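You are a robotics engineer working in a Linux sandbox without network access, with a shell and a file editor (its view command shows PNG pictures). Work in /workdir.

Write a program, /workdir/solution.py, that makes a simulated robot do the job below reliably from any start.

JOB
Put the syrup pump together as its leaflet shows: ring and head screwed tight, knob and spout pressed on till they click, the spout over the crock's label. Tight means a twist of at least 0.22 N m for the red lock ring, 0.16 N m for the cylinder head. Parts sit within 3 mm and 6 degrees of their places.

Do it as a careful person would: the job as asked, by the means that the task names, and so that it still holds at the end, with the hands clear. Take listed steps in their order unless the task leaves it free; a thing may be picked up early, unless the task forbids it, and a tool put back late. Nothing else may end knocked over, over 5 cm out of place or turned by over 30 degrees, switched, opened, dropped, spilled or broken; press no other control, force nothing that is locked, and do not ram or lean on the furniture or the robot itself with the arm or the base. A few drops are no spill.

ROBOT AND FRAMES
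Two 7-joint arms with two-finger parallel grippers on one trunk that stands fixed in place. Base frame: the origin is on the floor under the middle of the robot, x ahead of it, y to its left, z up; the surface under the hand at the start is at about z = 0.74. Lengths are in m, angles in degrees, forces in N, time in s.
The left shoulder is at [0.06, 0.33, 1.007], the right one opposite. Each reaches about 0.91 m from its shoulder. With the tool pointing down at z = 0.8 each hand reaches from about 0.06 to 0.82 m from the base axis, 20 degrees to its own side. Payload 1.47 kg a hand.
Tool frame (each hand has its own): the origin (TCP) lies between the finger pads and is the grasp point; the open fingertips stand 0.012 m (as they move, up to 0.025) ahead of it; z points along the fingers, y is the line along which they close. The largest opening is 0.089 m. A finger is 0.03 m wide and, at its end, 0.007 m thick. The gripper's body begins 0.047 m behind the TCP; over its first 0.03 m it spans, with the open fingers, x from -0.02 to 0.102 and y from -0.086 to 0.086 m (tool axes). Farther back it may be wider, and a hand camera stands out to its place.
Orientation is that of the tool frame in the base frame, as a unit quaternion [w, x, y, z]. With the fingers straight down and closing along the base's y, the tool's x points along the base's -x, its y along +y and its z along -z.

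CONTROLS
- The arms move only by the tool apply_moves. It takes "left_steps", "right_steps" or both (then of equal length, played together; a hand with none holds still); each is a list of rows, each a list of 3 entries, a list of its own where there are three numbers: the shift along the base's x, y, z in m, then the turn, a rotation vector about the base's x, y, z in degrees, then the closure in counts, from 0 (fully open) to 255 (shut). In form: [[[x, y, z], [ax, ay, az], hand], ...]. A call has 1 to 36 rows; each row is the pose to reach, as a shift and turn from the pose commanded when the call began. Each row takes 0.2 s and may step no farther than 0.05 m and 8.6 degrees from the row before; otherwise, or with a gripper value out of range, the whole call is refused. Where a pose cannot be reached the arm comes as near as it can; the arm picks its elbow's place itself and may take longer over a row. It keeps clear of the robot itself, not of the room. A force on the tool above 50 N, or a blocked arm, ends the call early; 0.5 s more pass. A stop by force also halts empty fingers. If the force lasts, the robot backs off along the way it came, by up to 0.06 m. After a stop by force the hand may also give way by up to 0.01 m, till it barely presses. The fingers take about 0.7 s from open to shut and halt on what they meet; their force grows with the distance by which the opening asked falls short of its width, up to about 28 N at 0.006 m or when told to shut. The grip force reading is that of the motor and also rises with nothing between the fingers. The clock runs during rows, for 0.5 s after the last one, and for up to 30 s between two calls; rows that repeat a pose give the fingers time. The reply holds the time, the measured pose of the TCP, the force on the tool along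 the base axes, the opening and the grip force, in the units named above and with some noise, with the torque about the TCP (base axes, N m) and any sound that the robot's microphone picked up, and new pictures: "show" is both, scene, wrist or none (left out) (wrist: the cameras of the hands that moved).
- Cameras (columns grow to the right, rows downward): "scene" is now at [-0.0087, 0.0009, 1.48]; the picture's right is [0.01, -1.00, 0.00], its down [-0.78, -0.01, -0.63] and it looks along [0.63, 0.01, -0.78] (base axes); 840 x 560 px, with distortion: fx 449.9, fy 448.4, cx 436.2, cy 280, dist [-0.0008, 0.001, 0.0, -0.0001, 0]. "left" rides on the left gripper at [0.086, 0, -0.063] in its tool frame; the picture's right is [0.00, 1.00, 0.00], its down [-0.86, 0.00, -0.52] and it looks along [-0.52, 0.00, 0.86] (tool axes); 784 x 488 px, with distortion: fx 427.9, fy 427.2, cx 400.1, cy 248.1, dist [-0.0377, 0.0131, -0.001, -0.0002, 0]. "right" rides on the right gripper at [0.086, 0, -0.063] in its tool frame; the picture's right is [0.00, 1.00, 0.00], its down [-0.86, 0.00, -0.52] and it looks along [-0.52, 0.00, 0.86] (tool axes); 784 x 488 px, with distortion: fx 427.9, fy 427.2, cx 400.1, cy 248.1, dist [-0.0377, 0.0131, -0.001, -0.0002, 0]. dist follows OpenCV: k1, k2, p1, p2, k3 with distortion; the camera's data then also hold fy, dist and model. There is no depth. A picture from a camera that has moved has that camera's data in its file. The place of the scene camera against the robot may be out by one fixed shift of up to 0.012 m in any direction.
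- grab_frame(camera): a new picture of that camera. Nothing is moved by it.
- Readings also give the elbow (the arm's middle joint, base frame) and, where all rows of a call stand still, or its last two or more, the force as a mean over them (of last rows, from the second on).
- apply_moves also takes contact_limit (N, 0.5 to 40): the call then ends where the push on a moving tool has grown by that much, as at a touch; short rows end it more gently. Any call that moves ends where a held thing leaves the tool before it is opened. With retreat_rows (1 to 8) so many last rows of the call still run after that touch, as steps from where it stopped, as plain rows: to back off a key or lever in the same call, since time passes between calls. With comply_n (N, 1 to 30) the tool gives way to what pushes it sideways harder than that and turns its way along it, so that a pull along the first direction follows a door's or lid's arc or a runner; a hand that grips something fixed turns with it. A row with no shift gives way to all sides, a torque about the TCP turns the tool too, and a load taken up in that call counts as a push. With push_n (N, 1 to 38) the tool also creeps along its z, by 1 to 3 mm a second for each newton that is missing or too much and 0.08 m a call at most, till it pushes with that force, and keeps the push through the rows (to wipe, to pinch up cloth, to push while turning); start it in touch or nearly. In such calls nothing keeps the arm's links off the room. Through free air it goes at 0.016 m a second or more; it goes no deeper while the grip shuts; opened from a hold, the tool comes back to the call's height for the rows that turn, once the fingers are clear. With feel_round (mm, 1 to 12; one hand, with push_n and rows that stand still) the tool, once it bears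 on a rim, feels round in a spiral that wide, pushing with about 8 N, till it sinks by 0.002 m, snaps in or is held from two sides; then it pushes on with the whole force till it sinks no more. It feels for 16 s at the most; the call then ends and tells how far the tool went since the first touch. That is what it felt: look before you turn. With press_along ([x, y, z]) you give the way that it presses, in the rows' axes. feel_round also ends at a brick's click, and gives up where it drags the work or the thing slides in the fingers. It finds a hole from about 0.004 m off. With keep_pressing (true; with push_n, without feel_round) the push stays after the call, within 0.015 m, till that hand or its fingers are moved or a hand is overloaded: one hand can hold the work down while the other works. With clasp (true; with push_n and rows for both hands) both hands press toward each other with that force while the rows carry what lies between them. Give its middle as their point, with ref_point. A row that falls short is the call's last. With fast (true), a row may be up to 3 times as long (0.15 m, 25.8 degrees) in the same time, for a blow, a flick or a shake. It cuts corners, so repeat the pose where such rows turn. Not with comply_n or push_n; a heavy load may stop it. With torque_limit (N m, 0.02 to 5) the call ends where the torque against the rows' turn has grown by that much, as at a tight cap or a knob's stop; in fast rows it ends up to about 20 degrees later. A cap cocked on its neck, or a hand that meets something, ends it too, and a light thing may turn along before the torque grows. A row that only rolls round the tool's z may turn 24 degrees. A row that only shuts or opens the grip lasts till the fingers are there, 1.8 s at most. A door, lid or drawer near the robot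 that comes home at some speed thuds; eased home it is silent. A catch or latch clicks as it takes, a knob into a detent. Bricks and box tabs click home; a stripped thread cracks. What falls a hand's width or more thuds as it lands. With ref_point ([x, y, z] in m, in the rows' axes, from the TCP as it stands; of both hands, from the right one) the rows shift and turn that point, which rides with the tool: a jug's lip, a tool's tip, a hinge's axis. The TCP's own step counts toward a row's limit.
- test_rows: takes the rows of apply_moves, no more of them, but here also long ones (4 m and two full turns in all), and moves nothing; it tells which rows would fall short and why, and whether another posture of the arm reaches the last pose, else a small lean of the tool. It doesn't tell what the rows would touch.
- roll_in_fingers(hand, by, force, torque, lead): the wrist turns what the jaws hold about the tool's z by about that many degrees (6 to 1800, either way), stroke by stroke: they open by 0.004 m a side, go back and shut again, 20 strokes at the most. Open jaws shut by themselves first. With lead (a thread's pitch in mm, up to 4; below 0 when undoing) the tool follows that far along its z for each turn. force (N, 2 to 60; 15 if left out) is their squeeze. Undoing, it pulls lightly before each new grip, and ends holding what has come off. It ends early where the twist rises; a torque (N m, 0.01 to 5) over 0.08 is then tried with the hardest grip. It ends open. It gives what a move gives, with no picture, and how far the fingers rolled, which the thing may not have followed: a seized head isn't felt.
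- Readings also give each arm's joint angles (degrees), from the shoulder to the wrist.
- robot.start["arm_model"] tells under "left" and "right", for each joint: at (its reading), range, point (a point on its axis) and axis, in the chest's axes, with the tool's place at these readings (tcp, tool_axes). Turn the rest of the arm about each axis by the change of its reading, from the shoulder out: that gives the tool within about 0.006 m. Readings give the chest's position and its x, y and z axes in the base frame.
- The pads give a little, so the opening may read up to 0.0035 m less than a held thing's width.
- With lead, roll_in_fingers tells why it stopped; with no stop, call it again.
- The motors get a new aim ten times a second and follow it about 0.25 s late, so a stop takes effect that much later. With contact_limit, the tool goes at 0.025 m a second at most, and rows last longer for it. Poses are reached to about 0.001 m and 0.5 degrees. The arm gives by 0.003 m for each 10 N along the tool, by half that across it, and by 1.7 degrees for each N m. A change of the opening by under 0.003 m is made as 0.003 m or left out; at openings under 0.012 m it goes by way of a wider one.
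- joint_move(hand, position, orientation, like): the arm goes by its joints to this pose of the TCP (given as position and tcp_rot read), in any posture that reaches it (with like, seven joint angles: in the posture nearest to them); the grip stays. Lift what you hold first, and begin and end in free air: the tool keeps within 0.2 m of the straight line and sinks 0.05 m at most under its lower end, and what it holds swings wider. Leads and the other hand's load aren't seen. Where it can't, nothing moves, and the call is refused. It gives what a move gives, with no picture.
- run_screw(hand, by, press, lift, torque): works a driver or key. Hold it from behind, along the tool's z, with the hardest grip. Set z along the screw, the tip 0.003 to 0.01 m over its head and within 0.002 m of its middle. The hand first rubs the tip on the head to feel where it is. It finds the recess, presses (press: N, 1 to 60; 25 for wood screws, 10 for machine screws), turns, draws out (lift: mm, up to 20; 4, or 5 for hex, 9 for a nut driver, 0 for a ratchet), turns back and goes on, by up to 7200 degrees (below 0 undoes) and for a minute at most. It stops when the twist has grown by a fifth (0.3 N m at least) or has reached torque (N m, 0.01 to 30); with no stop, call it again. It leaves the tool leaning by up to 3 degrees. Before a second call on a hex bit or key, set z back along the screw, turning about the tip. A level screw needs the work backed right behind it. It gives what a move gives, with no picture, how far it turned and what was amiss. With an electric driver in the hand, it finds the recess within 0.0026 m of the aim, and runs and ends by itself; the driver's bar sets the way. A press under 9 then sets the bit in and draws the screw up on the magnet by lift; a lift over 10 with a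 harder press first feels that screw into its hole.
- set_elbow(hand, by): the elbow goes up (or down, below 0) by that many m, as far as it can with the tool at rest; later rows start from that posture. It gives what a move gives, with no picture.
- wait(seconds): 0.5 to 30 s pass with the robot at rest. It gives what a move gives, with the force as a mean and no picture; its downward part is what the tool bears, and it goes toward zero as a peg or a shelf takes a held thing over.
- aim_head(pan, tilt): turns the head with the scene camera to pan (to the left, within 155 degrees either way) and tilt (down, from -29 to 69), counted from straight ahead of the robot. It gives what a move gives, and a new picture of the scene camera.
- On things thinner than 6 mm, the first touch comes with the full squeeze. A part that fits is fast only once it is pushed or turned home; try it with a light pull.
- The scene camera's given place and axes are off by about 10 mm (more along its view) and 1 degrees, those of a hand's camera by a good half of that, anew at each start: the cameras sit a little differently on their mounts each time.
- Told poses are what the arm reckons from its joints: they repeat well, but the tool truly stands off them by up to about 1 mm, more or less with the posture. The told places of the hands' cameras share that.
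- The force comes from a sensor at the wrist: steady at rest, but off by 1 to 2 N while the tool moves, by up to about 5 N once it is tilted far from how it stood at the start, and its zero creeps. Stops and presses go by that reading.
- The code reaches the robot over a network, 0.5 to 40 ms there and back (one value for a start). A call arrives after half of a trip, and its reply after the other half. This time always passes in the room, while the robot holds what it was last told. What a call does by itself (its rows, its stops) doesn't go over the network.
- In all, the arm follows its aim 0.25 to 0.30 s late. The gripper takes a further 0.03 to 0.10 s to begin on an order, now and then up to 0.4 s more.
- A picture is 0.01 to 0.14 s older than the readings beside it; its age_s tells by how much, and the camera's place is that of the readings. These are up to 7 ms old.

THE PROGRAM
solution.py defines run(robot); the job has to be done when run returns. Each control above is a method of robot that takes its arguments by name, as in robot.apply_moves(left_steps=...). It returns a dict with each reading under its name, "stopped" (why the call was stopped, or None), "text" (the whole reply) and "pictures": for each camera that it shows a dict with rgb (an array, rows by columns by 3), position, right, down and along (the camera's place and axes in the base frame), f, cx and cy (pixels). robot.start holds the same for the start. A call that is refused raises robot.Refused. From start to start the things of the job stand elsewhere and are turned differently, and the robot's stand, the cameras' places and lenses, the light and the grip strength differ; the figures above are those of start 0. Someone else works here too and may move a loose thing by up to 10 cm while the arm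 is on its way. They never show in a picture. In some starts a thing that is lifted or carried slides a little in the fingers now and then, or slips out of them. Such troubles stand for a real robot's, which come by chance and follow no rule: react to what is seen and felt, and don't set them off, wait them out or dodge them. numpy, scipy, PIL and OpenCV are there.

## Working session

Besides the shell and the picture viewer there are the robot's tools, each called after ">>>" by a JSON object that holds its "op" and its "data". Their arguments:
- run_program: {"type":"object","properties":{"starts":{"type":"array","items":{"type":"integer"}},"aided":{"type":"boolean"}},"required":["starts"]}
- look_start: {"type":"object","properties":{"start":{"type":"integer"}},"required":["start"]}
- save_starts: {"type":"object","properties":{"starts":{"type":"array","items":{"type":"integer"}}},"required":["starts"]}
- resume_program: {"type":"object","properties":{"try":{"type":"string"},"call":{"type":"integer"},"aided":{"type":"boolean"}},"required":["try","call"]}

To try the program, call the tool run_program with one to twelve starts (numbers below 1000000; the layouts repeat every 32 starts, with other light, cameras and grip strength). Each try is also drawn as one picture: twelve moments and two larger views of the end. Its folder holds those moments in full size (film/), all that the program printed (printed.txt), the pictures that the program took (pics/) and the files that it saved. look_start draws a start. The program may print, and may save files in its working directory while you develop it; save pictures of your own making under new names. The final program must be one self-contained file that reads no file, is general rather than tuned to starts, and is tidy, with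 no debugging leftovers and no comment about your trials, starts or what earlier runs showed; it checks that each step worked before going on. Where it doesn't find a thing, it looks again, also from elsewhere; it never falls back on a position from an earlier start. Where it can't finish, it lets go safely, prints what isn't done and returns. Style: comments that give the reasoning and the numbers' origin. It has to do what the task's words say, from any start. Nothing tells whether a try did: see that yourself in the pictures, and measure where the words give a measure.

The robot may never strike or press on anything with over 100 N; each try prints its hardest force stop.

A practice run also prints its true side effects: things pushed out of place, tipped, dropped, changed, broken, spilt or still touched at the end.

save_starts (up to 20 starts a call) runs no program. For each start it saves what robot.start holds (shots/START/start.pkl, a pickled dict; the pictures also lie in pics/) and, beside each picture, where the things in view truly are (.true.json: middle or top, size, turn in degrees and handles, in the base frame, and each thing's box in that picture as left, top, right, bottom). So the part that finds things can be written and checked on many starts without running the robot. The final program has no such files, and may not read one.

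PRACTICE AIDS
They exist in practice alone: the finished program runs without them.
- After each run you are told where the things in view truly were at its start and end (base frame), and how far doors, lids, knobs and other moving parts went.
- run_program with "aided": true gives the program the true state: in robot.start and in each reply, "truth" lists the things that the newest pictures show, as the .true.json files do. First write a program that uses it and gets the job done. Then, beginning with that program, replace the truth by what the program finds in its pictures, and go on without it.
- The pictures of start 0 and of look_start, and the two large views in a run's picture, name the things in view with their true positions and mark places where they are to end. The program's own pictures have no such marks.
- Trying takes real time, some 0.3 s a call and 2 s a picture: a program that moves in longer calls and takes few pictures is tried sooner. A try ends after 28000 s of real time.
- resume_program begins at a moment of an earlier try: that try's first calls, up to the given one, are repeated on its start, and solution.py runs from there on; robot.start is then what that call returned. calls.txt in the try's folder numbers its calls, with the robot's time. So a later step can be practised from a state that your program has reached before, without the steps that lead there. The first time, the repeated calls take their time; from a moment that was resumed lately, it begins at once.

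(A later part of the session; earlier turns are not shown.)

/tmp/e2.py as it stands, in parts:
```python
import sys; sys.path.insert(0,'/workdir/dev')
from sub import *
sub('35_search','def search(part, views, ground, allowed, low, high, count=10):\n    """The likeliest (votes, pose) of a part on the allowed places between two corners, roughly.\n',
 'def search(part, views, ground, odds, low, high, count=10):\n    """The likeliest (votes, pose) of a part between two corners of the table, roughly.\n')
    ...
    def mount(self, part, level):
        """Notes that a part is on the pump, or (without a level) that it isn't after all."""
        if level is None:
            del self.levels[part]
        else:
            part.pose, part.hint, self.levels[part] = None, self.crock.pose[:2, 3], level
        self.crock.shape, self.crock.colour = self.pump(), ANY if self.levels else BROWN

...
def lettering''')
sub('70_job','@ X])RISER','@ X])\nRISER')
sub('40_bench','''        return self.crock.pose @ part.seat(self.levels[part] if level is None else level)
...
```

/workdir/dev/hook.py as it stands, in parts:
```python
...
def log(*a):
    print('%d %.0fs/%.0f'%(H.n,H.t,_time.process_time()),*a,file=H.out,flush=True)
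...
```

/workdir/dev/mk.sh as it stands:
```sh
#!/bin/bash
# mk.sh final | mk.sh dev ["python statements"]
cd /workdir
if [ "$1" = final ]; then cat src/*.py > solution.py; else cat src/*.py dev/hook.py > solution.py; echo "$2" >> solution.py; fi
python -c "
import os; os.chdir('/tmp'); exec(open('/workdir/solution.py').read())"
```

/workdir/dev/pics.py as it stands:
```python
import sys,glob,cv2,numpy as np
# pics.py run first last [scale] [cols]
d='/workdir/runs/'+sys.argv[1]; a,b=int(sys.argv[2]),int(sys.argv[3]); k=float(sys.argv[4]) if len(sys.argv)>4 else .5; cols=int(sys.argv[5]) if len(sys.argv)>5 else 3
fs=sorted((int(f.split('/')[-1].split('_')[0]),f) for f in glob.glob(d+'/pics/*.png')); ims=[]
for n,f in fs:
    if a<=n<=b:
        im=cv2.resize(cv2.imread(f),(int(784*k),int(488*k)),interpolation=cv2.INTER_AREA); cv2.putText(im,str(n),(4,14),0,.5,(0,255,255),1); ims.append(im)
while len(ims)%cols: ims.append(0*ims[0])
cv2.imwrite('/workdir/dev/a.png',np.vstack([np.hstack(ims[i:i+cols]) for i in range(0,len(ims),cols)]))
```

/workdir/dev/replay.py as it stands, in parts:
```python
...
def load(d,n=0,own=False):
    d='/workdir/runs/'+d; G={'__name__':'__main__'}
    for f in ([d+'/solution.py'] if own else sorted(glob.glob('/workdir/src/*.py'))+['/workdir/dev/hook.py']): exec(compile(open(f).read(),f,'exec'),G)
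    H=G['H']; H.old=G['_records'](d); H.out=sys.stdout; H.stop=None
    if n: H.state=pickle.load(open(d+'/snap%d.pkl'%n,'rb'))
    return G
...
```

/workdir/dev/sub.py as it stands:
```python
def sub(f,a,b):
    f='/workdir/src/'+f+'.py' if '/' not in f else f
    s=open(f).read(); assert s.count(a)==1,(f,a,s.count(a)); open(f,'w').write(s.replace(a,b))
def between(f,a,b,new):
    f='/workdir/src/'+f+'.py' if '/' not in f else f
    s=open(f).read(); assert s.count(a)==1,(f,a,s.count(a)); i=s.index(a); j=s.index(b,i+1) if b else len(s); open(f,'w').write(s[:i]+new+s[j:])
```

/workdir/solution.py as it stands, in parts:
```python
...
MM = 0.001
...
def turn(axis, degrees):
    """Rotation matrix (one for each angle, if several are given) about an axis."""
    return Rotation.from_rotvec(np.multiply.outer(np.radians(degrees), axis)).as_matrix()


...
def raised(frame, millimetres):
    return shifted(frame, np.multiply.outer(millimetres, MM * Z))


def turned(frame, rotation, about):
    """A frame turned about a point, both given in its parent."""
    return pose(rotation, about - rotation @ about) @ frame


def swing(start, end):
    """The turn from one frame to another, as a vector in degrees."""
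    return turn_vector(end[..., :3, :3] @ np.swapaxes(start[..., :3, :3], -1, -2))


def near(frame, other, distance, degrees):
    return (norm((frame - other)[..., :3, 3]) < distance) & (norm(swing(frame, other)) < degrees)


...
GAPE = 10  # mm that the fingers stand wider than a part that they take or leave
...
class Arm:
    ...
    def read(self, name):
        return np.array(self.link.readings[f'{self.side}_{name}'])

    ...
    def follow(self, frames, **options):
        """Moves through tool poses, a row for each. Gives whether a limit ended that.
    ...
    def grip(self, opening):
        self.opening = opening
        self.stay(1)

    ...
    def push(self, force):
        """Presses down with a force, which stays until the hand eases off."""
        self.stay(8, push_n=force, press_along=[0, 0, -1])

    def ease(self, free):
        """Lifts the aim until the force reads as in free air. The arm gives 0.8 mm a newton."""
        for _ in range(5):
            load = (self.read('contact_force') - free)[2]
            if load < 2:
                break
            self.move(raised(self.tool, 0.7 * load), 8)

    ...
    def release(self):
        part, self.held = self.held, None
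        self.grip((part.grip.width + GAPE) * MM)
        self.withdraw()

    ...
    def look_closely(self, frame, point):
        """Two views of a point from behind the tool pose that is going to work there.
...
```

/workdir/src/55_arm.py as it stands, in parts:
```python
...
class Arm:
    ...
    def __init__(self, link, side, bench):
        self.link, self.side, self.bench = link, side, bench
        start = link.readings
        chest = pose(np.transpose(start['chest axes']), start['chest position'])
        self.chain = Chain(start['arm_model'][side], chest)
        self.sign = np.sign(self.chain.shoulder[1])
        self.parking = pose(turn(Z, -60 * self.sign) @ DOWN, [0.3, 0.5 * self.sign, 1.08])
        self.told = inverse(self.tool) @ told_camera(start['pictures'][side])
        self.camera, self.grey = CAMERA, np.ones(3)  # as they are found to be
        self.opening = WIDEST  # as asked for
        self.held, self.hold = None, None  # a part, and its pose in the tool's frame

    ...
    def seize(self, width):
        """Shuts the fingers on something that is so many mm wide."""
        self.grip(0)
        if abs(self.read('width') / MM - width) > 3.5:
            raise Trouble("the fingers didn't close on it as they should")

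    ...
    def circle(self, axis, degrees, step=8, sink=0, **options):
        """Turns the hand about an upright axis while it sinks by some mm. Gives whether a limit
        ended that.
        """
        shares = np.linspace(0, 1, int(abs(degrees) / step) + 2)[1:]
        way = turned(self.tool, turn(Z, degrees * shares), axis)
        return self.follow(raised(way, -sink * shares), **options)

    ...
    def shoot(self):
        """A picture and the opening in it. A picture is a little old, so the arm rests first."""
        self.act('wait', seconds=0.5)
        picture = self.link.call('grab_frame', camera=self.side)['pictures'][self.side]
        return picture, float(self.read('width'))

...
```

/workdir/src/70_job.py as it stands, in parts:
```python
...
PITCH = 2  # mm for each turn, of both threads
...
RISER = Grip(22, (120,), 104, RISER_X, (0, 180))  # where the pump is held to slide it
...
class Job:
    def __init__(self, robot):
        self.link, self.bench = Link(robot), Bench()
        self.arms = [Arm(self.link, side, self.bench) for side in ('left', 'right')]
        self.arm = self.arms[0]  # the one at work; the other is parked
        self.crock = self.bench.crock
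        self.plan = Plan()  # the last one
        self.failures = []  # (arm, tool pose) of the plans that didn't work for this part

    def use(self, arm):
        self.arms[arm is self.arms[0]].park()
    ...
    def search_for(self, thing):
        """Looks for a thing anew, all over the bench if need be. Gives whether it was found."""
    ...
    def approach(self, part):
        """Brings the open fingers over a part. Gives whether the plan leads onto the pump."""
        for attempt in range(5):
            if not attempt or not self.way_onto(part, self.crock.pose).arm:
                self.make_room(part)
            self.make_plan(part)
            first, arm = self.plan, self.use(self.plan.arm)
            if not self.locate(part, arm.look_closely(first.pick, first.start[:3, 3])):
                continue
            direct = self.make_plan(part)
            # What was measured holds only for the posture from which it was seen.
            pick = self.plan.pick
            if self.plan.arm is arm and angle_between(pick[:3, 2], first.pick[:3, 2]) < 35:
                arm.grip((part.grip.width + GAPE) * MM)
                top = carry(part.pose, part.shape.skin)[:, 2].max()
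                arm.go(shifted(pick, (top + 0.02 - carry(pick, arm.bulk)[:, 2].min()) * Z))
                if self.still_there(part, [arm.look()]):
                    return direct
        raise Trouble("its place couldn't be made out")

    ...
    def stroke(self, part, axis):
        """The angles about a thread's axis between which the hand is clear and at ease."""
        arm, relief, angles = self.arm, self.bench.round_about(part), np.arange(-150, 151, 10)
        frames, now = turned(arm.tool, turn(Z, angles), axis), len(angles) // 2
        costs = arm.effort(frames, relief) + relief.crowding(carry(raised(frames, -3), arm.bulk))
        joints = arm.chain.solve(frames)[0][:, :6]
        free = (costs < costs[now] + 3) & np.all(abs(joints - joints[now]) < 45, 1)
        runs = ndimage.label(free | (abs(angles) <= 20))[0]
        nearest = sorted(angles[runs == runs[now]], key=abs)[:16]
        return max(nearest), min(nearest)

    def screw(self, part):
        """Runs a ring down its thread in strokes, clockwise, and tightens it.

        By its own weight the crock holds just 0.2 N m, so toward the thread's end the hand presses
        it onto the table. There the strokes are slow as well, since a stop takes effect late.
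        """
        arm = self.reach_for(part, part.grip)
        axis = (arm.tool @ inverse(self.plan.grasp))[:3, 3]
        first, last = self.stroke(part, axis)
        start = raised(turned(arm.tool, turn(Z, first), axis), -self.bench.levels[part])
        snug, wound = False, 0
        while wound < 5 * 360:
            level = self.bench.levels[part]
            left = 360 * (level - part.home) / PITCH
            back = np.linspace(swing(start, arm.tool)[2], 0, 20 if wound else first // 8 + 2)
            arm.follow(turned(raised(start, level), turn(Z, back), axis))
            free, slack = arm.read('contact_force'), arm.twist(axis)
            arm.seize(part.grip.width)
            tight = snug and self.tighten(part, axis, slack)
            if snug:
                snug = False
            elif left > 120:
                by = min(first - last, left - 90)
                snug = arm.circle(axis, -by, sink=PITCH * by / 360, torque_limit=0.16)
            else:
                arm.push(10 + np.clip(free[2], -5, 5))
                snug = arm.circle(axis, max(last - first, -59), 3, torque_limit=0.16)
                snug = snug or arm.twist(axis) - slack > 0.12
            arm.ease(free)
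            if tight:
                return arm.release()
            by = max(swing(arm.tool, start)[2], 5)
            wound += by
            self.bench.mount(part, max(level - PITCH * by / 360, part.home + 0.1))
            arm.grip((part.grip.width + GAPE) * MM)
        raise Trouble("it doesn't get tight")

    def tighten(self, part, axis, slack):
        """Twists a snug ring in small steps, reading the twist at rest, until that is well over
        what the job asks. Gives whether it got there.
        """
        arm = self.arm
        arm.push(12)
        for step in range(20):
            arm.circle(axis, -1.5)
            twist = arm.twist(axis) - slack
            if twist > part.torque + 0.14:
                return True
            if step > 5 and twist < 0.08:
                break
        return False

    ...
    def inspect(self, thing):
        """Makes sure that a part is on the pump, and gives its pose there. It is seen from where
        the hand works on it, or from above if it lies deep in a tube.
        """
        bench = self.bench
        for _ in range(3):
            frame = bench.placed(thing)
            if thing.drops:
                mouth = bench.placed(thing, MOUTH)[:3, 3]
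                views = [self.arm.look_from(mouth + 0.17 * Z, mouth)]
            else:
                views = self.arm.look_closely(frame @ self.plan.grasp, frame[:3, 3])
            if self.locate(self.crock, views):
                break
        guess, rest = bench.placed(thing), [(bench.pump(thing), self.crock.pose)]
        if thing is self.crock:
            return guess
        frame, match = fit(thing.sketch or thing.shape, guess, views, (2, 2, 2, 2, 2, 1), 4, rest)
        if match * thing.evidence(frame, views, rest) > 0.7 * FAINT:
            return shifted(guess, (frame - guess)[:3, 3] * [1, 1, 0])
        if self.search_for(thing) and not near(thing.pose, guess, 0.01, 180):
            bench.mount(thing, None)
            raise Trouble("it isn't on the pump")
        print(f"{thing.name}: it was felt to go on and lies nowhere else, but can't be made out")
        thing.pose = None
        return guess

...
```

```bash
cd /workdir && python - <<'EOF'
s=open('/tmp/e2.py').read()
i=s.index("sub('70_job','@ X])RISER'"); j=s.index("\n",i)
head="import sys; sys.path.insert(0,'/workdir/dev')\nfrom sub import *\n"
exec(head+s[j:])
sub('70_job','''            back = np.linspace(swing(start, arm.tool)[2], 0, 20 if wound else first // 8 + 2)
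            arm.follow(turned(raised(start, level), turn(Z, back), axis))
            free, slack = arm.read('contact_force'), arm.twist(axis)
            arm.seize(part.grip.width)
            tight = snug and self.tighten(part, axis, slack)
            if snug:
                snug = False
            elif left > 120:
                by = min(first - last, left - 90)
                snug = arm.circle(axis, -by, sink=PITCH * by / 360, torque_limit=0.16)
            else:
                arm.push(10 + np.clip(free[2], -5, 5))
                snug = arm.circle(axis, max(last - first, -59), 3, torque_limit=0.16)
                snug = snug or arm.twist(axis) - slack > 0.12
            arm.ease(free)
            if tight:
                return arm.release()
            by = max(swing(arm.tool, start)[2], 5)
            wound += by
            self.bench.mount(part, max(level - PITCH * by / 360, part.home + 0.1))
            arm.grip((part.grip.width + GAPE) * MM)
''','''            back = turn(Z, np.linspace(-by, 0, int(by / 8) + 2))
            arm.follow(turned(raised(start, level), back, axis))
            free, slack = arm.read('contact_force'), arm.twist(axis)
            arm.seize(part.grip.width)
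            if snug or left < 120:
                arm.push(11 + float(np.clip(free[2], -5, 5)))
            if snug:
                snug, tight = False, self.tighten(part, axis, slack)
            elif left < 120:
                snug = arm.circle(axis, -min(span, 59), 3, torque_limit=0.16)
                snug = snug or arm.twist(axis) - slack > 0.12
            else:
                by = min(span, left - 90)
                snug = arm.circle(axis, -by, sink=PITCH * by / 360, torque_limit=0.16)
            arm.ease(free)
            if tight:
                return arm.release()
            by = max(swing(arm.tool, start)[2], 3)
            wound += by
            self.bench.mount(part, max(level - PITCH * by / 360, part.home + 0.1))
            arm.grip((part.grip.width + GAPE) * MM)
''')
sub('70_job','''        first, last = self.stroke(part, axis)
        start = raised(turned(arm.tool, turn(Z, first), axis), -self.bench.levels[part])
        snug, wound = False, 0
''','''        by, span = self.stroke(part, axis)
        start = raised(turned(arm.tool, turn(Z, by), axis), -self.bench.levels[part])
        snug, tight, wound = False, False, 0
''')
sub('70_job','''        """The angles about a thread's axis between which the hand is clear and at ease."""''','''        """How far the hand can go back about a thread's axis, clear and at ease, and how far it
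        can turn from there.
        """''')
sub('70_job','return max(nearest), min(nearest)','return max(nearest), np.ptp(nearest)')
sub('70_job','''        arm = self.arm
        arm.push(12)
        for step in range(20):
            arm.circle(axis, -1.5)
            twist = arm.twist(axis) - slack
''','''        for step in range(20):
            self.arm.circle(axis, -1.5)
            twist = self.arm.twist(axis) - slack
''')
sub('70_job',"if self.search_for(thing) and not near(thing.pose, guess, 0.01, 180):","if self.search_for(thing):")
sub('70_job',"        thing.pose = None\n        return guess","        return guess")
sub('70_job',"arm.look_closely(first.pick, first.start[:3, 3])","arm.look_closely(first.pick, part.middle)")
EOF
dev/mk.sh dev && awk 'length>100{print FILENAME":"FNR}' src/*.py; python -m pyflakes solution.py 2>&1 | head; sed -n 5,14p src/70_job.py
```

```text
python3.13: No module named pyflakes
PITCH = 2  # mm for each turn, of both threads
# Where a part is tried next if it doesn't go in: two rings, finer than its play of about 2 mm.
SPIRAL = MM * np.vstack([0 * X, 1.8 * turn(Z, [0, 180, 60, 240, 120, 300]) @ X,
                         3.6 * turn(Z, np.arange(0, 360, 36)) @ X])
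RISER = Grip(22, (120,), 104, RISER_X, (0, 180))  # where the pump is held to slide it
WALL = Grip(5, (88,), 70, 82.5, (90, 270))  # ... and the empty crock


def lettering(view, crock, others):
    """How strongly light and dark alternate along the middle of the crock's +x wall.
```

>>> {"op": "run_program", "data": {"starts": [0,12,13], "aided": true}}

```text
start 0: the program ran to its end; ended at 1139 s after 712 calls; force stops 0; side effects: none; picture: runs/027_start0/film.png
truly, at the start (base frame, m): syrup crock middle [0.62, 0.049, 0.79], turned -91.0 degrees; pump body middle [0.591, 0.204, 0.804], turned -170.0 degrees; crock cover middle [0.727, 0.363, 0.748], turned 93.0 degrees; large valve ball middle [0.442, -0.09, 0.749], turned -80.0 degrees; small valve ball middle [0.662, -0.032, 0.754], turned -93.0 degrees; pump spring middle [0.693, 0.202, 0.775], turned -16.0 degrees; plunger middle [0.512, -0.048, 0.796], turned 54.0 degrees; portion collar middle [0.752, 0.01, 0.746], turned -135.0 degrees; portion collar middle [0.712, -0.224, 0.754], turned 59.0 degrees; red lock ring middle [0.467, 0.219, 0.746], turned 107.0 degrees; cylinder head middle [0.461, 0.059, 0.748], turned -23.0 degrees; pump knob middle [0.574, -0.099, 0.761], turned 107.0 degrees; pump spout middle [0.535, -0.257, 0.751], turned -162.0 degrees; drying board middle [0.615, -0.13, 0.754], turned -90.0 degrees; crumb pan middle [0.5, -0.4, 0.749], turned -90.0 degrees; black roller middle [0.675, -0.305, 0.765], turned -90.0 degrees
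truly, at the end (base frame, m): syrup crock middle [0.543, 0.047, 0.79], turned -93.0 degrees; pump body middle [0.541, 0.048, 0.81], turned -93.0 degrees; crock cover middle [0.542, 0.047, 0.848], turned -92.0 degrees; plunger middle [0.581, 0.046, 0.887], turned 123.0 degrees; portion collar middle [0.581, 0.046, 0.886], turned -144.0 degrees; portion collar middle [0.581, 0.046, 0.898], turned -48.0 degrees; red lock ring middle [0.581, 0.046, 0.849], turned 0.0 degrees; cylinder head middle [0.581, 0.046, 0.872], turned -24.0 degrees; pump knob middle [0.581, 0.046, 0.937], turned -111.0 degrees; pump spout middle [0.459, 0.052, 0.885], turned -94.0 degrees; brass thumb nut middle [0.48, -0.542, 0.748], turned -90.0 degrees; brass thumb nut middle [0.48, -0.604, 0.748], turned -90.0 degrees; crumb pan middle [0.5, -0.4, 0.749], turned -90.0 degrees; green nozzle cap middle [0.48, -0.666, 0.75], turned -90.0 degrees; batter nozzle middle [0.48, -0.735, 0.769], turned -90.0 degrees; nozzle holder middle [0.48, -0.735, 0.753], turned -90.0 degrees
The pump is together.

start 12: the program ran to its end; ended at 927 s after 524 calls; force stops 0; side effects: none; picture: runs/027_start12/film.png
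truly, at the start (base frame, m): syrup crock middle [0.424, 0.056, 0.79], turned -90.0 degrees; pump body middle [0.43, 0.202, 0.804], turned -88.0 degrees; crock cover middle [0.46, 0.328, 0.748], turned -95.0 degrees; large valve ball middle [0.273, 0.137, 0.749], turned 62.0 degrees; small valve ball middle [0.468, -0.111, 0.754], turned 143.0 degrees; pump spring middle [0.564, 0.159, 0.775], turned -15.0 degrees; plunger middle [0.476, -0.274, 0.774], turned 174.0 degrees; portion collar middle [0.319, -0.214, 0.754], turned 91.0 degrees; portion collar middle [0.248, -0.048, 0.752], turned -36.0 degrees; red lock ring middle [0.285, 0.206, 0.746], turned -90.0 degrees; cylinder head middle [0.291, 0.347, 0.748], turned 7.0 degrees; pump knob middle [0.584, 0.03, 0.753], turned 83.0 degrees; pump spout middle [0.686, -0.184, 0.752], turned 163.0 degrees; drying board middle [0.388, -0.121, 0.754], turned -91.0 degrees; black roller middle [0.475, -0.306, 0.765], turned -90.0 degrees; red roller middle [0.475, -0.367, 0.765], turned -90.0 degrees
truly, at the end (base frame, m): syrup crock middle [0.423, 0.056, 0.79], turned -90.0 degrees; pump body middle [0.421, 0.057, 0.81], turned -91.0 degrees; crock cover middle [0.422, 0.056, 0.848], turned -91.0 degrees; small valve ball middle [0.371, 0.058, 0.859], turned -38.0 degrees; pump spring middle [0.46, 0.056, 0.805], turned 25.0 degrees; plunger middle [0.476, -0.275, 0.774], turned 174.0 degrees; portion collar middle [0.319, -0.214, 0.754], turned 91.0 degrees; portion collar middle [0.248, -0.048, 0.752], turned -36.0 degrees; red lock ring middle [0.461, 0.056, 0.849], turned 25.0 degrees; cylinder head middle [0.291, 0.347, 0.748], turned 7.0 degrees; pump knob middle [0.584, 0.03, 0.753], turned 83.0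 degrees; pump spout middle [0.686, -0.184, 0.752], turned 163.0 degrees; brass thumb nut middle [0.28, -0.542, 0.748], turned -90.0 degrees; brass thumb nut middle [0.28, -0.604, 0.748], turned -90.0 degrees; crumb pan middle [0.3, -0.4, 0.749], turned -90.0 degrees; black thumb nut middle [0.415, 0.712, 0.822], turned -90.0 degrees
plunger: the fingers came down on something
plunger: the fingers came down on something
plunger: the fingers came down on something
plunger: the fingers came down on something
plunger: the fingers came down on something
plunger: the fingers came down on something
plunger: the fingers came down on something
Not done: plunger, cylinder head, collar, collar, knob, spout

start 13: the program ran to its end; ended at 1276 s after 801 calls; force stops 0; side effects: none; picture: runs/027_start13/film.png
truly, at the start (base frame, m): syrup crock middle [0.727, 0.153, 0.79], turned -87.0 degrees; pump body middle [0.704, 0.278, 0.804], turned -93.0 degrees; crock cover middle [0.719, 0.444, 0.748], turned -117.0 degrees; large valve ball middle [0.586, 0.274, 0.749], turned 97.0 degrees; small valve ball middle [0.733, 0.042, 0.754], turned -63.0 degrees; pump spring middle [0.66, 0.025, 0.783], turned 138.0 degrees; plunger middle [0.549, -0.147, 0.787], turned 9.0 degrees; portion collar middle [0.566, 0.147, 0.746], turned -7.0 degrees; portion collar middle [0.856, 0.193, 0.746], turned -145.0 degrees; red lock ring middle [0.531, 0.284, 0.746], turned -3.0 degrees; cylinder head middle [0.553, 0.362, 0.748], turned -18.0 degrees; pump knob middle [0.87, 0.044, 0.753], turned 81.0 degrees; pump spout middle [0.634, -0.155, 0.752], turned 91.0 degrees; crumb pan middle [0.6, -0.3, 0.749], turned -90.0 degrees; drying board middle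 [0.715, -0.03, 0.754], turned -90.0 degrees; black roller middle [0.775, -0.205, 0.765], turned -90.0 degrees
truly, at the end (base frame, m): syrup crock middle [0.653, 0.259, 0.79], turned -101.0 degrees; pump body middle [0.651, 0.261, 0.81], turned -101.0 degrees; crock cover middle [0.651, 0.261, 0.848], turned -101.0 degrees; plunger middle [0.69, 0.254, 0.887], turned 95.0 degrees; portion collar middle [0.691, 0.253, 0.886], turned 16.0 degrees; portion collar middle [0.691, 0.253, 0.898], turned -81.0 degrees; red lock ring middle [0.69, 0.253, 0.849], turned 3.0 degrees; cylinder head middle [0.69, 0.253, 0.872], turned -122.0 degrees; pump knob middle [0.69, 0.254, 0.937], turned 162.0 degrees; pump spout middle [0.57, 0.277, 0.885], turned -101.0 degrees; brass thumb nut middle [0.58, -0.504, 0.748], turned -90.0 degrees; green nozzle cap middle [0.58, -0.566, 0.75], turned -90.0 degrees; brass thumb nut middle [0.58, -0.442, 0.748], turned -90.0 degrees; batter nozzle middle [0.58, -0.635, 0.769], turned -90.0 degrees
pump body: it stuck 80 mm short of its seat
The pump is together.
```

```bash
cd /workdir; grep -n "TROUBLE\|STOP\|REFUSED\|SHORT\|END" runs/027_start{0,13}/log.txt | cut -c1-200; sed -n '/== pump body/,/TROUBLE/p' runs/027_start13/log.txt | head -30 | cut -c1-150; echo; grep "find plunger" runs/027_start12/log.txt | head -1;  sed -n '/== plunger/,/TROUBLE/p' runs/027_start12/log.txt | head -12| cut -c1-170; ls runs/027_start12/*.pkl
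```

```text
runs/027_start0/log.txt:379:712 1139s/156 END memory 358
runs/027_start13/log.txt:40:88 155s/81    SHORT left hand out of reach, approached as far as the arm can row 1 (row 1: the arm is stretched; short by 0.003 m and 0.0 degrees)
runs/027_start13/log.txt:43:91 160s/81 TROUBLE pump body it stuck 80 mm short of its seat @ assemble put_on
runs/027_start13/log.txt:426:801 1276s/190 END memory 373
57 113s/78 == pump body
57 113s/78   plan 2.8 left pad[ 0.  0. 13.] pick hd-33 ln22 place hd-27 ln22
57 113s/79   plan 2.8 left pad[ 0.  0. 13.] pick hd-33 ln22 place hd-27 ln22
63 122s/79   measure pump body m0.50 [0.705 0.277 0.805] hd177.3 ln0.0 err[ 0.7 -0.6  1.1] true hd177 ln0
63 122s/80   plan 2.4 left pad[ 0.  0. 13.] pick hd-33 ln22 place hd-27 ln22
69 128s/80     fit still_there m0.49 [-0.2  0.1 -0.1] [-0.3  0.2  0.7]
70 132s/80     touches take False [-0.5  0.3 -0.1] [ 0.4  0.4 -0.2]
72 135s/80   taken w 0.0376 28.2
79 143s/80     fit check_hold m0.20 [-0. -0. -0.] [-0.  0. -0.]
79 143s/81     fit check_hold m0.31 [ 0.2  0.4 -1. ] [ 0.3 -0.  -1.3]
79 143s/81   hold [0.709 0.131 0.988] hd-139.8 ln14.4 err[-5.4  0.3  5.3] true hd-135 ln13
79 143s/81   measure crock m0.70 [0.727 0.152 0.791] hd-176.9 ln0.0 err[ 0.3 -1.1  0.9] true hd-177 ln0
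81 147s/81     touches aim False [-0.3 -0.3  0.8] [ 0.4  0.7 -1.5]
83 148s/81     fit check_hold m0.16 [0. 0. 0.] [ 0.  0. -0.]
83 148s/81     fit check_hold m0.46 [ 1.5  6.3 -1.8] [-1.2  0.1 -0.1]
83 148s/81   hold [0.732 0.15  0.911] hd-174.9 ln6.3 err[ 0.6 -0.4  0.8] true hd-175 ln6
83 148s/81     fit still_there m0.67 [0.  0.2 0. ] [-0.3  0.2  0. ]
87 154s/81     touches ease_into_crock False [-2.3  0.5 -1.1] [ 0.5  0.3 -2.9]
88 155s/81    SHORT left hand out of reach, approached as far as the arm can row 1 (row 1: the arm is stretched; short by 0.003 m and 0.0 degrees)
89 158s/81     touches ease_into_crock False [ 0.2 -1.2  2.1] [ 1.3 -1.8  1.3]
91 160s/81     touches put_on True [ 2.5  0.5 86.3] [ 0.9 -0.7 -1.7]
91 160s/81 TROUBLE pump body it stuck 80 mm short of its seat @ assemble put_on
109 186s/82 == pump body
109 186s/83   plan 2.5 left pad[ 0.  0. 13.] pick hd-3 ln22 place hd4 ln22
109 186s/83   plan 2.5 left pad[ 0.  0. 13.] pick hd-3 ln22 place hd4 ln22
115 195s/83   measure pump body m0.49 [0.699 0.281 0.805] hd177.3 ln0.0 err[ 0.9 -0.5  0.9] true hd177 ln0
115 195s/84   plan 2.5 left pad[ 0.  0. 13.] pick hd-3 ln22 place hd4 ln22
119 200s/84     fit still_there m0.47 [ 0.1 -0.   0. ] [0.  0.2 1. ]
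120 203s/84     touches take False [ 0.3  0.2 -0. ] [ 0.6  0.3 -0.2]
122 207s/84   taken w 0.038 28.2

50 70s/54   find plunger m0.47 [ 0.476 -0.275  0.774] hd-90.5 ln60.7 err[-0.3 -0.9  0.3] true hd84 ln61
353 574s/107 == plunger
353 574s/111   plan 4.6 right pad[ 0. -0. 13.] pick hd90 ln16 place hd-31 ln45
353 574s/115   plan 4.6 right pad[ 0. -0. 13.] pick hd90 ln16 place hd-31 ln45
360 595s/116   measure plunger m0.49 [ 0.477 -0.275  0.775] hd-90.5 ln60.4 err[ 0.7 -0.9  0.8] true hd84 ln61
360 595s/120   plan 4.2 right pad[ 0. -0. 13.] pick hd90 ln15 place hd-31 ln45
364 604s/120     fit still_there m0.42 [0.3 0.1 0.2] [ 0.1 -0.4 -0.4]
366 608s/120     touches take True [-0.3  0.9 13.6] [0.3 1.1 1.2]
366 608s/120 TROUBLE plunger the fingers came down on something @ assemble take
378 627s/125 == plunger
378 627s/129   plan 5.6 right pad[ 0. -0. 13.] pick hd-90 ln15 place hd44 ln45
378 627s/133   plan 5.6 right pad[ 0. -0. 13.] pick hd-90 ln15 place hd44 ln45
384 647s/133   measure plunger m0.55 [ 0.477 -0.275  0.775] hd-90.4 ln60.7 err[ 1.  -0.7  0.7] true hd84 ln61
runs/027_start12/rec.pkl
runs/027_start12/snap138.pkl
runs/027_start12/snap245.pkl
runs/027_start12/snap279.pkl
runs/027_start12/snap318.pkl
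runs/027_start12/snap353.pkl
runs/027_start12/snap50.pkl
runs/027_start12/snap519.pkl
runs/027_start12/snap521.pkl
runs/027_start12/snap53.pkl
runs/027_start12/snap98.pkl
```

```bash
cd /workdir && for s in 0 13; do grep -h "turn \|twist\|push\|HEARD" runs/027_start$s/log.txt | grep -v "turn False.*wound [0-8]\?[0-9]\?[0-9]$" | cut -d' ' -f1,3- | sed 's/  */ /g' | cut -c1-100; done
```

```text
212 turn False 12 left -0 z0.8663 [ 0.2 -0.1 -0.5] [-0.04 -0.02 0.02] wound 900
216 push 10.9 [0.66 0.049 0.867] [-4.3 3.4 12.4]
217 turn False 20 left -0 z0.8662 [-2. 2.6 10.7] [0.13 0.02 0.04] wound 990
223 push 10.7 [0.659 0.049 0.867] [-2.3 1.6 9.8]
224 turn True 20 left -25 z0.8665 [-0.7 0.4 -0.1] [-0.03 -0.03 -0.07] wound 1049
228 push 10.9 [0.659 0.048 0.867] [-2.2 0.7 11. ]
229 twist 0.27 [-2. 0.6 10.4]
230 twist 0.33 [-3.1 0.8 10.7]
231 twist 0.39 [-2.5 0.5 10.5]
311 HEARD thud
469 turn False 12 left 0 z0.8953 [-0.9 -0.8 0.1] [-0.03 -0.01 0. ] wound 900
473 push 10.9 [0.66 0.05 0.894] [-4.7 2.4 10.6]
474 turn False 20 left -0 z0.8933 [-2.9 0.9 8. ] [ 0.03 -0.01 0.03] wound 990
479 push 10.6 [0.66 0.049 0.895] [-3.3 1.7 10.2]
480 turn True 20 left -43 z0.8945 [-0.9 0.6 2.2] [-0.02 -0.01 -0.12] wound 1049
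485 push 11.1 [0.661 0.05 0.894] [-4.7 2.1 10.6]
486 twist 0.18 [-3.2 1.5 10.1]
487 twist 0.21 [-1.5 1.3 9.7]
488 twist 0.22 [-2.1 1.2 9.4]
489 twist 0.23 [-3.5 0.8 9.2]
490 twist 0.25 [-2.6 1.1 9.4]
491 twist 0.27 [-2. 0.9 8.9]
492 twist 0.29 [-2.4 1.2 10.1]
493 twist 0.31 [-2.4 1.3 9.8]
655 HEARD snap
655 push 20 [0.581 0.046 0.974] [-2.5 1.2 18.6]
699 HEARD snap
281 turn False 4 left 0 z0.8709 [ 2.1 0.8 -0.4] [0.01 0.04 0.02] wound 960
285 push 10.8 [0.769 0.158 0.871] [-4.3 1.2 10.1]
286 turn False 20 left -0 z0.8711 [-3.1 1.6 8.6] [0.04 0.07 0.02] wound 990
292 push 10.8 [0.769 0.157 0.871] [-4.4 1.2 10.1]
293 turn True 20 left -28 z0.8709 [ 0.1 -0.4 0. ] [-0.04 0.04 0.01] wound 1049
297 push 10.4 [0.769 0.157 0.871] [-3.8 0.2 10.3]
298 twist 0.28 [-2.1 1.1 10.1]
299 twist 0.33 [-2.8 0.9 10.2]
300 twist 0.30 [-2.8 0.8 10.2]
301 twist 0.45 [-2.8 0.5 10.4]
379 HEARD thud
542 push 10.6 [0.771 0.158 0.897] [-4.4 2.3 11. ]
543 turn False 20 left 0 z0.8966 [-3.9 3.2 8.3] [0.1 0.05 0.05] wound 960
549 push 10.6 [0.771 0.159 0.897] [-3.6 1.2 10.8]
550 turn True 20 left -14 z0.8964 [-0.9 0.4 0.8] [ 0.01 -0.01 -0.07] wound 1019
554 push 11.0 [0.77 0.158 0.896] [-4.7 1.2 11. ]
555 twist 0.07 [-2.8 1. 10. ]
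556 twist 0.21 [-4.3 0.8 10.6]
557 twist 0.24 [-2.8 0.5 9.9]
558 twist 0.27 [-5.2 0.8 10.7]
559 twist 0.27 [-3.5 1.7 10.3]
560 twist 0.30 [-5.4 2.2 10.8]
561 twist 0.30 [-5.7 2. 10.8]
726 HEARD snap
787 push 20 [0.604 0.27 0.913] [-5.7 0.8 20.3]
788 HEARD snap
788 push 26 [0.606 0.27 0.912] [-6.4 1.4 25.9]
```

```bash
cd /workdir && python dev/pics.py 027_start12 353 366 0.8 2; grep "touches take\|plan" runs/027_start12/log.txt | awk '$1>366' | awk '/touches/{print p; print} {p=$0}' | cut -c1-110; grep "touches \(feel_into\|put_on\)" runs/027_start{0,13}/log.txt | cut -d' ' -f1,3- | sed 's/  */ /g;s/runs.027_start//;s/.log.txt//' | awk -F: '($1==0&&$2+0>600)||($1==13&&$2+0>690)'
```

```text
384 647s/137   plan 5.6 right pad[ 0.  0. 13.] pick hd-90 ln16 place hd134 ln45
390 659s/137     touches take True [ 0.2 -0.1 14.4] [0.  1.4 1.3]
409 695s/150   plan 6.9 right pad[ 0. -0. 13.] pick hd-90 ln14 place hd44 ln75
415 708s/150     touches take True [-0.3  0.3  9.4] [-0.5  1.1  1.8]
434 747s/163   plan 8.3 right pad[ 0. -0. 13.] pick hd89 ln15 place hd-31 ln45
440 759s/164     touches take True [ 0.1  1.1 14.1] [0.1 1.1 1.2]
458 791s/176   plan 8.9 right pad[ 5.  0. 13.] pick hd-90 ln45 place hd149 ln15
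464 804s/176     touches take True [ 0.2 -0.4  5.1] [0.2 0.7 1.5]
485 846s/188   plan 8.3 left pad[ 0.  0. 13.] pick hd-90 ln15 place hd-31 ln75
491 858s/188     touches take True [ 0.  -0.1  7.7] [0.  0.6 0.3]
511 897s/200   plan 9.4 right pad[-5.  0. 13.] pick hd90 ln45 place hd-1 ln15
519 915s/200     touches take True [ 0.9 -0.   2.6] [0.9 2.1 1.5]
0:636 touches feel_into False [-0. 0.4 2.9] [-0.8 0.6 4.2]
0:638 touches put_on True [ 0.3 0.2 14.2] [ 1. -0.9 1.3]
0:698 touches feel_into False [ 0.2 -0.2 -0.7] [ 0.1 0.4 -0.7]
0:700 touches put_on True [ 0.2 -0.1 11.9] [-0.1 0.7 0.3]
13:725 touches feel_into False [ 0. -0.3 4.2] [-0.6 -0.9 4.6]
13:727 touches put_on True [ 0.9 -0.2 14.1] [ 0.1 -0.4 0.2]
13:766 touches feel_into False [0.2 0.2 0.3] [ 0.7 -0.4 -0.2]
13:768 touches put_on True [ 0.6 0.4 13.9] [-0.6 -0.4 1.4]
```

View /workdir/dev/a.png

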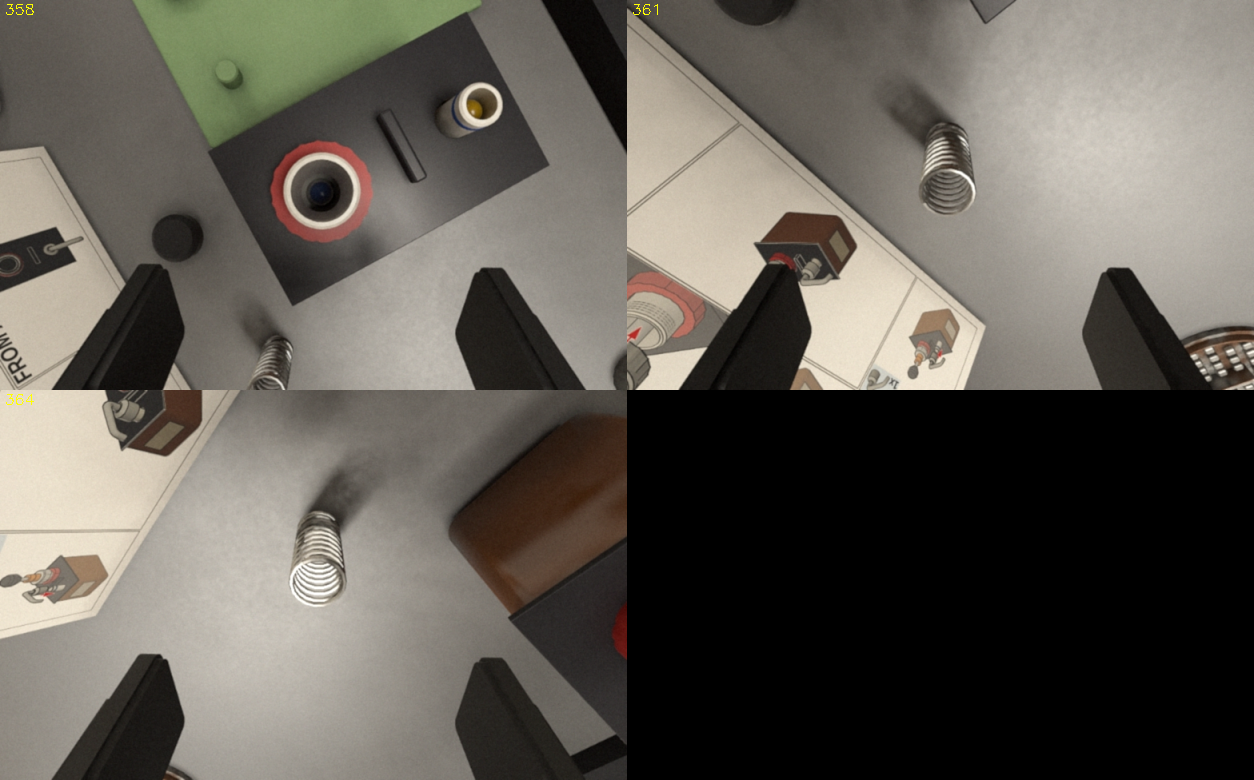

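```bash
cd /workdir && cat > dev/pics.py <<'EOF'
"""pics.py run first last [scale] [cols]: the hand pictures between two log call numbers -> dev/a.png"""
import sys,glob,cv2,numpy as np,pickle
sys.path.insert(0,'/workdir/dev'); import replay
G=replay.load(sys.argv[1]); a,b=int(sys.argv[2]),int(sys.argv[3]); sc=float(sys.argv[4]) if len(sys.argv)>4 else .6; cols=int(sys.argv[5]) if len(sys.argv)>5 else 3
n=int(open('/workdir/runs/%s/log.txt'%sys.argv[1]).readline().split()[0]); ims=[]
for k,kw,r in G['H'].old[1:]:
    if isinstance(r,str): continue
    n+=1
    if k=='grab_frame' and a<=n<=b:
        im=cv2.resize(cv2.imread(r['pictures'][kw['camera']]['file']),None,fx=sc,fy=sc,interpolation=cv2.INTER_AREA); cv2.putText(im,str(n),(4,16),0,.5,(0,255,255)); ims.append(im)
cols=min(cols,len(ims)); ims+=[ims[0]*0]*(-len(ims)%cols)
cv2.imwrite('/workdir/dev/a.png',np.vstack([np.hstack(ims[i:i+cols]) for i in range(0,len(ims),cols)]))
EOF
python dev/pics.py 027_start12 353 366 0.65 3
```

```text
(no output)
```

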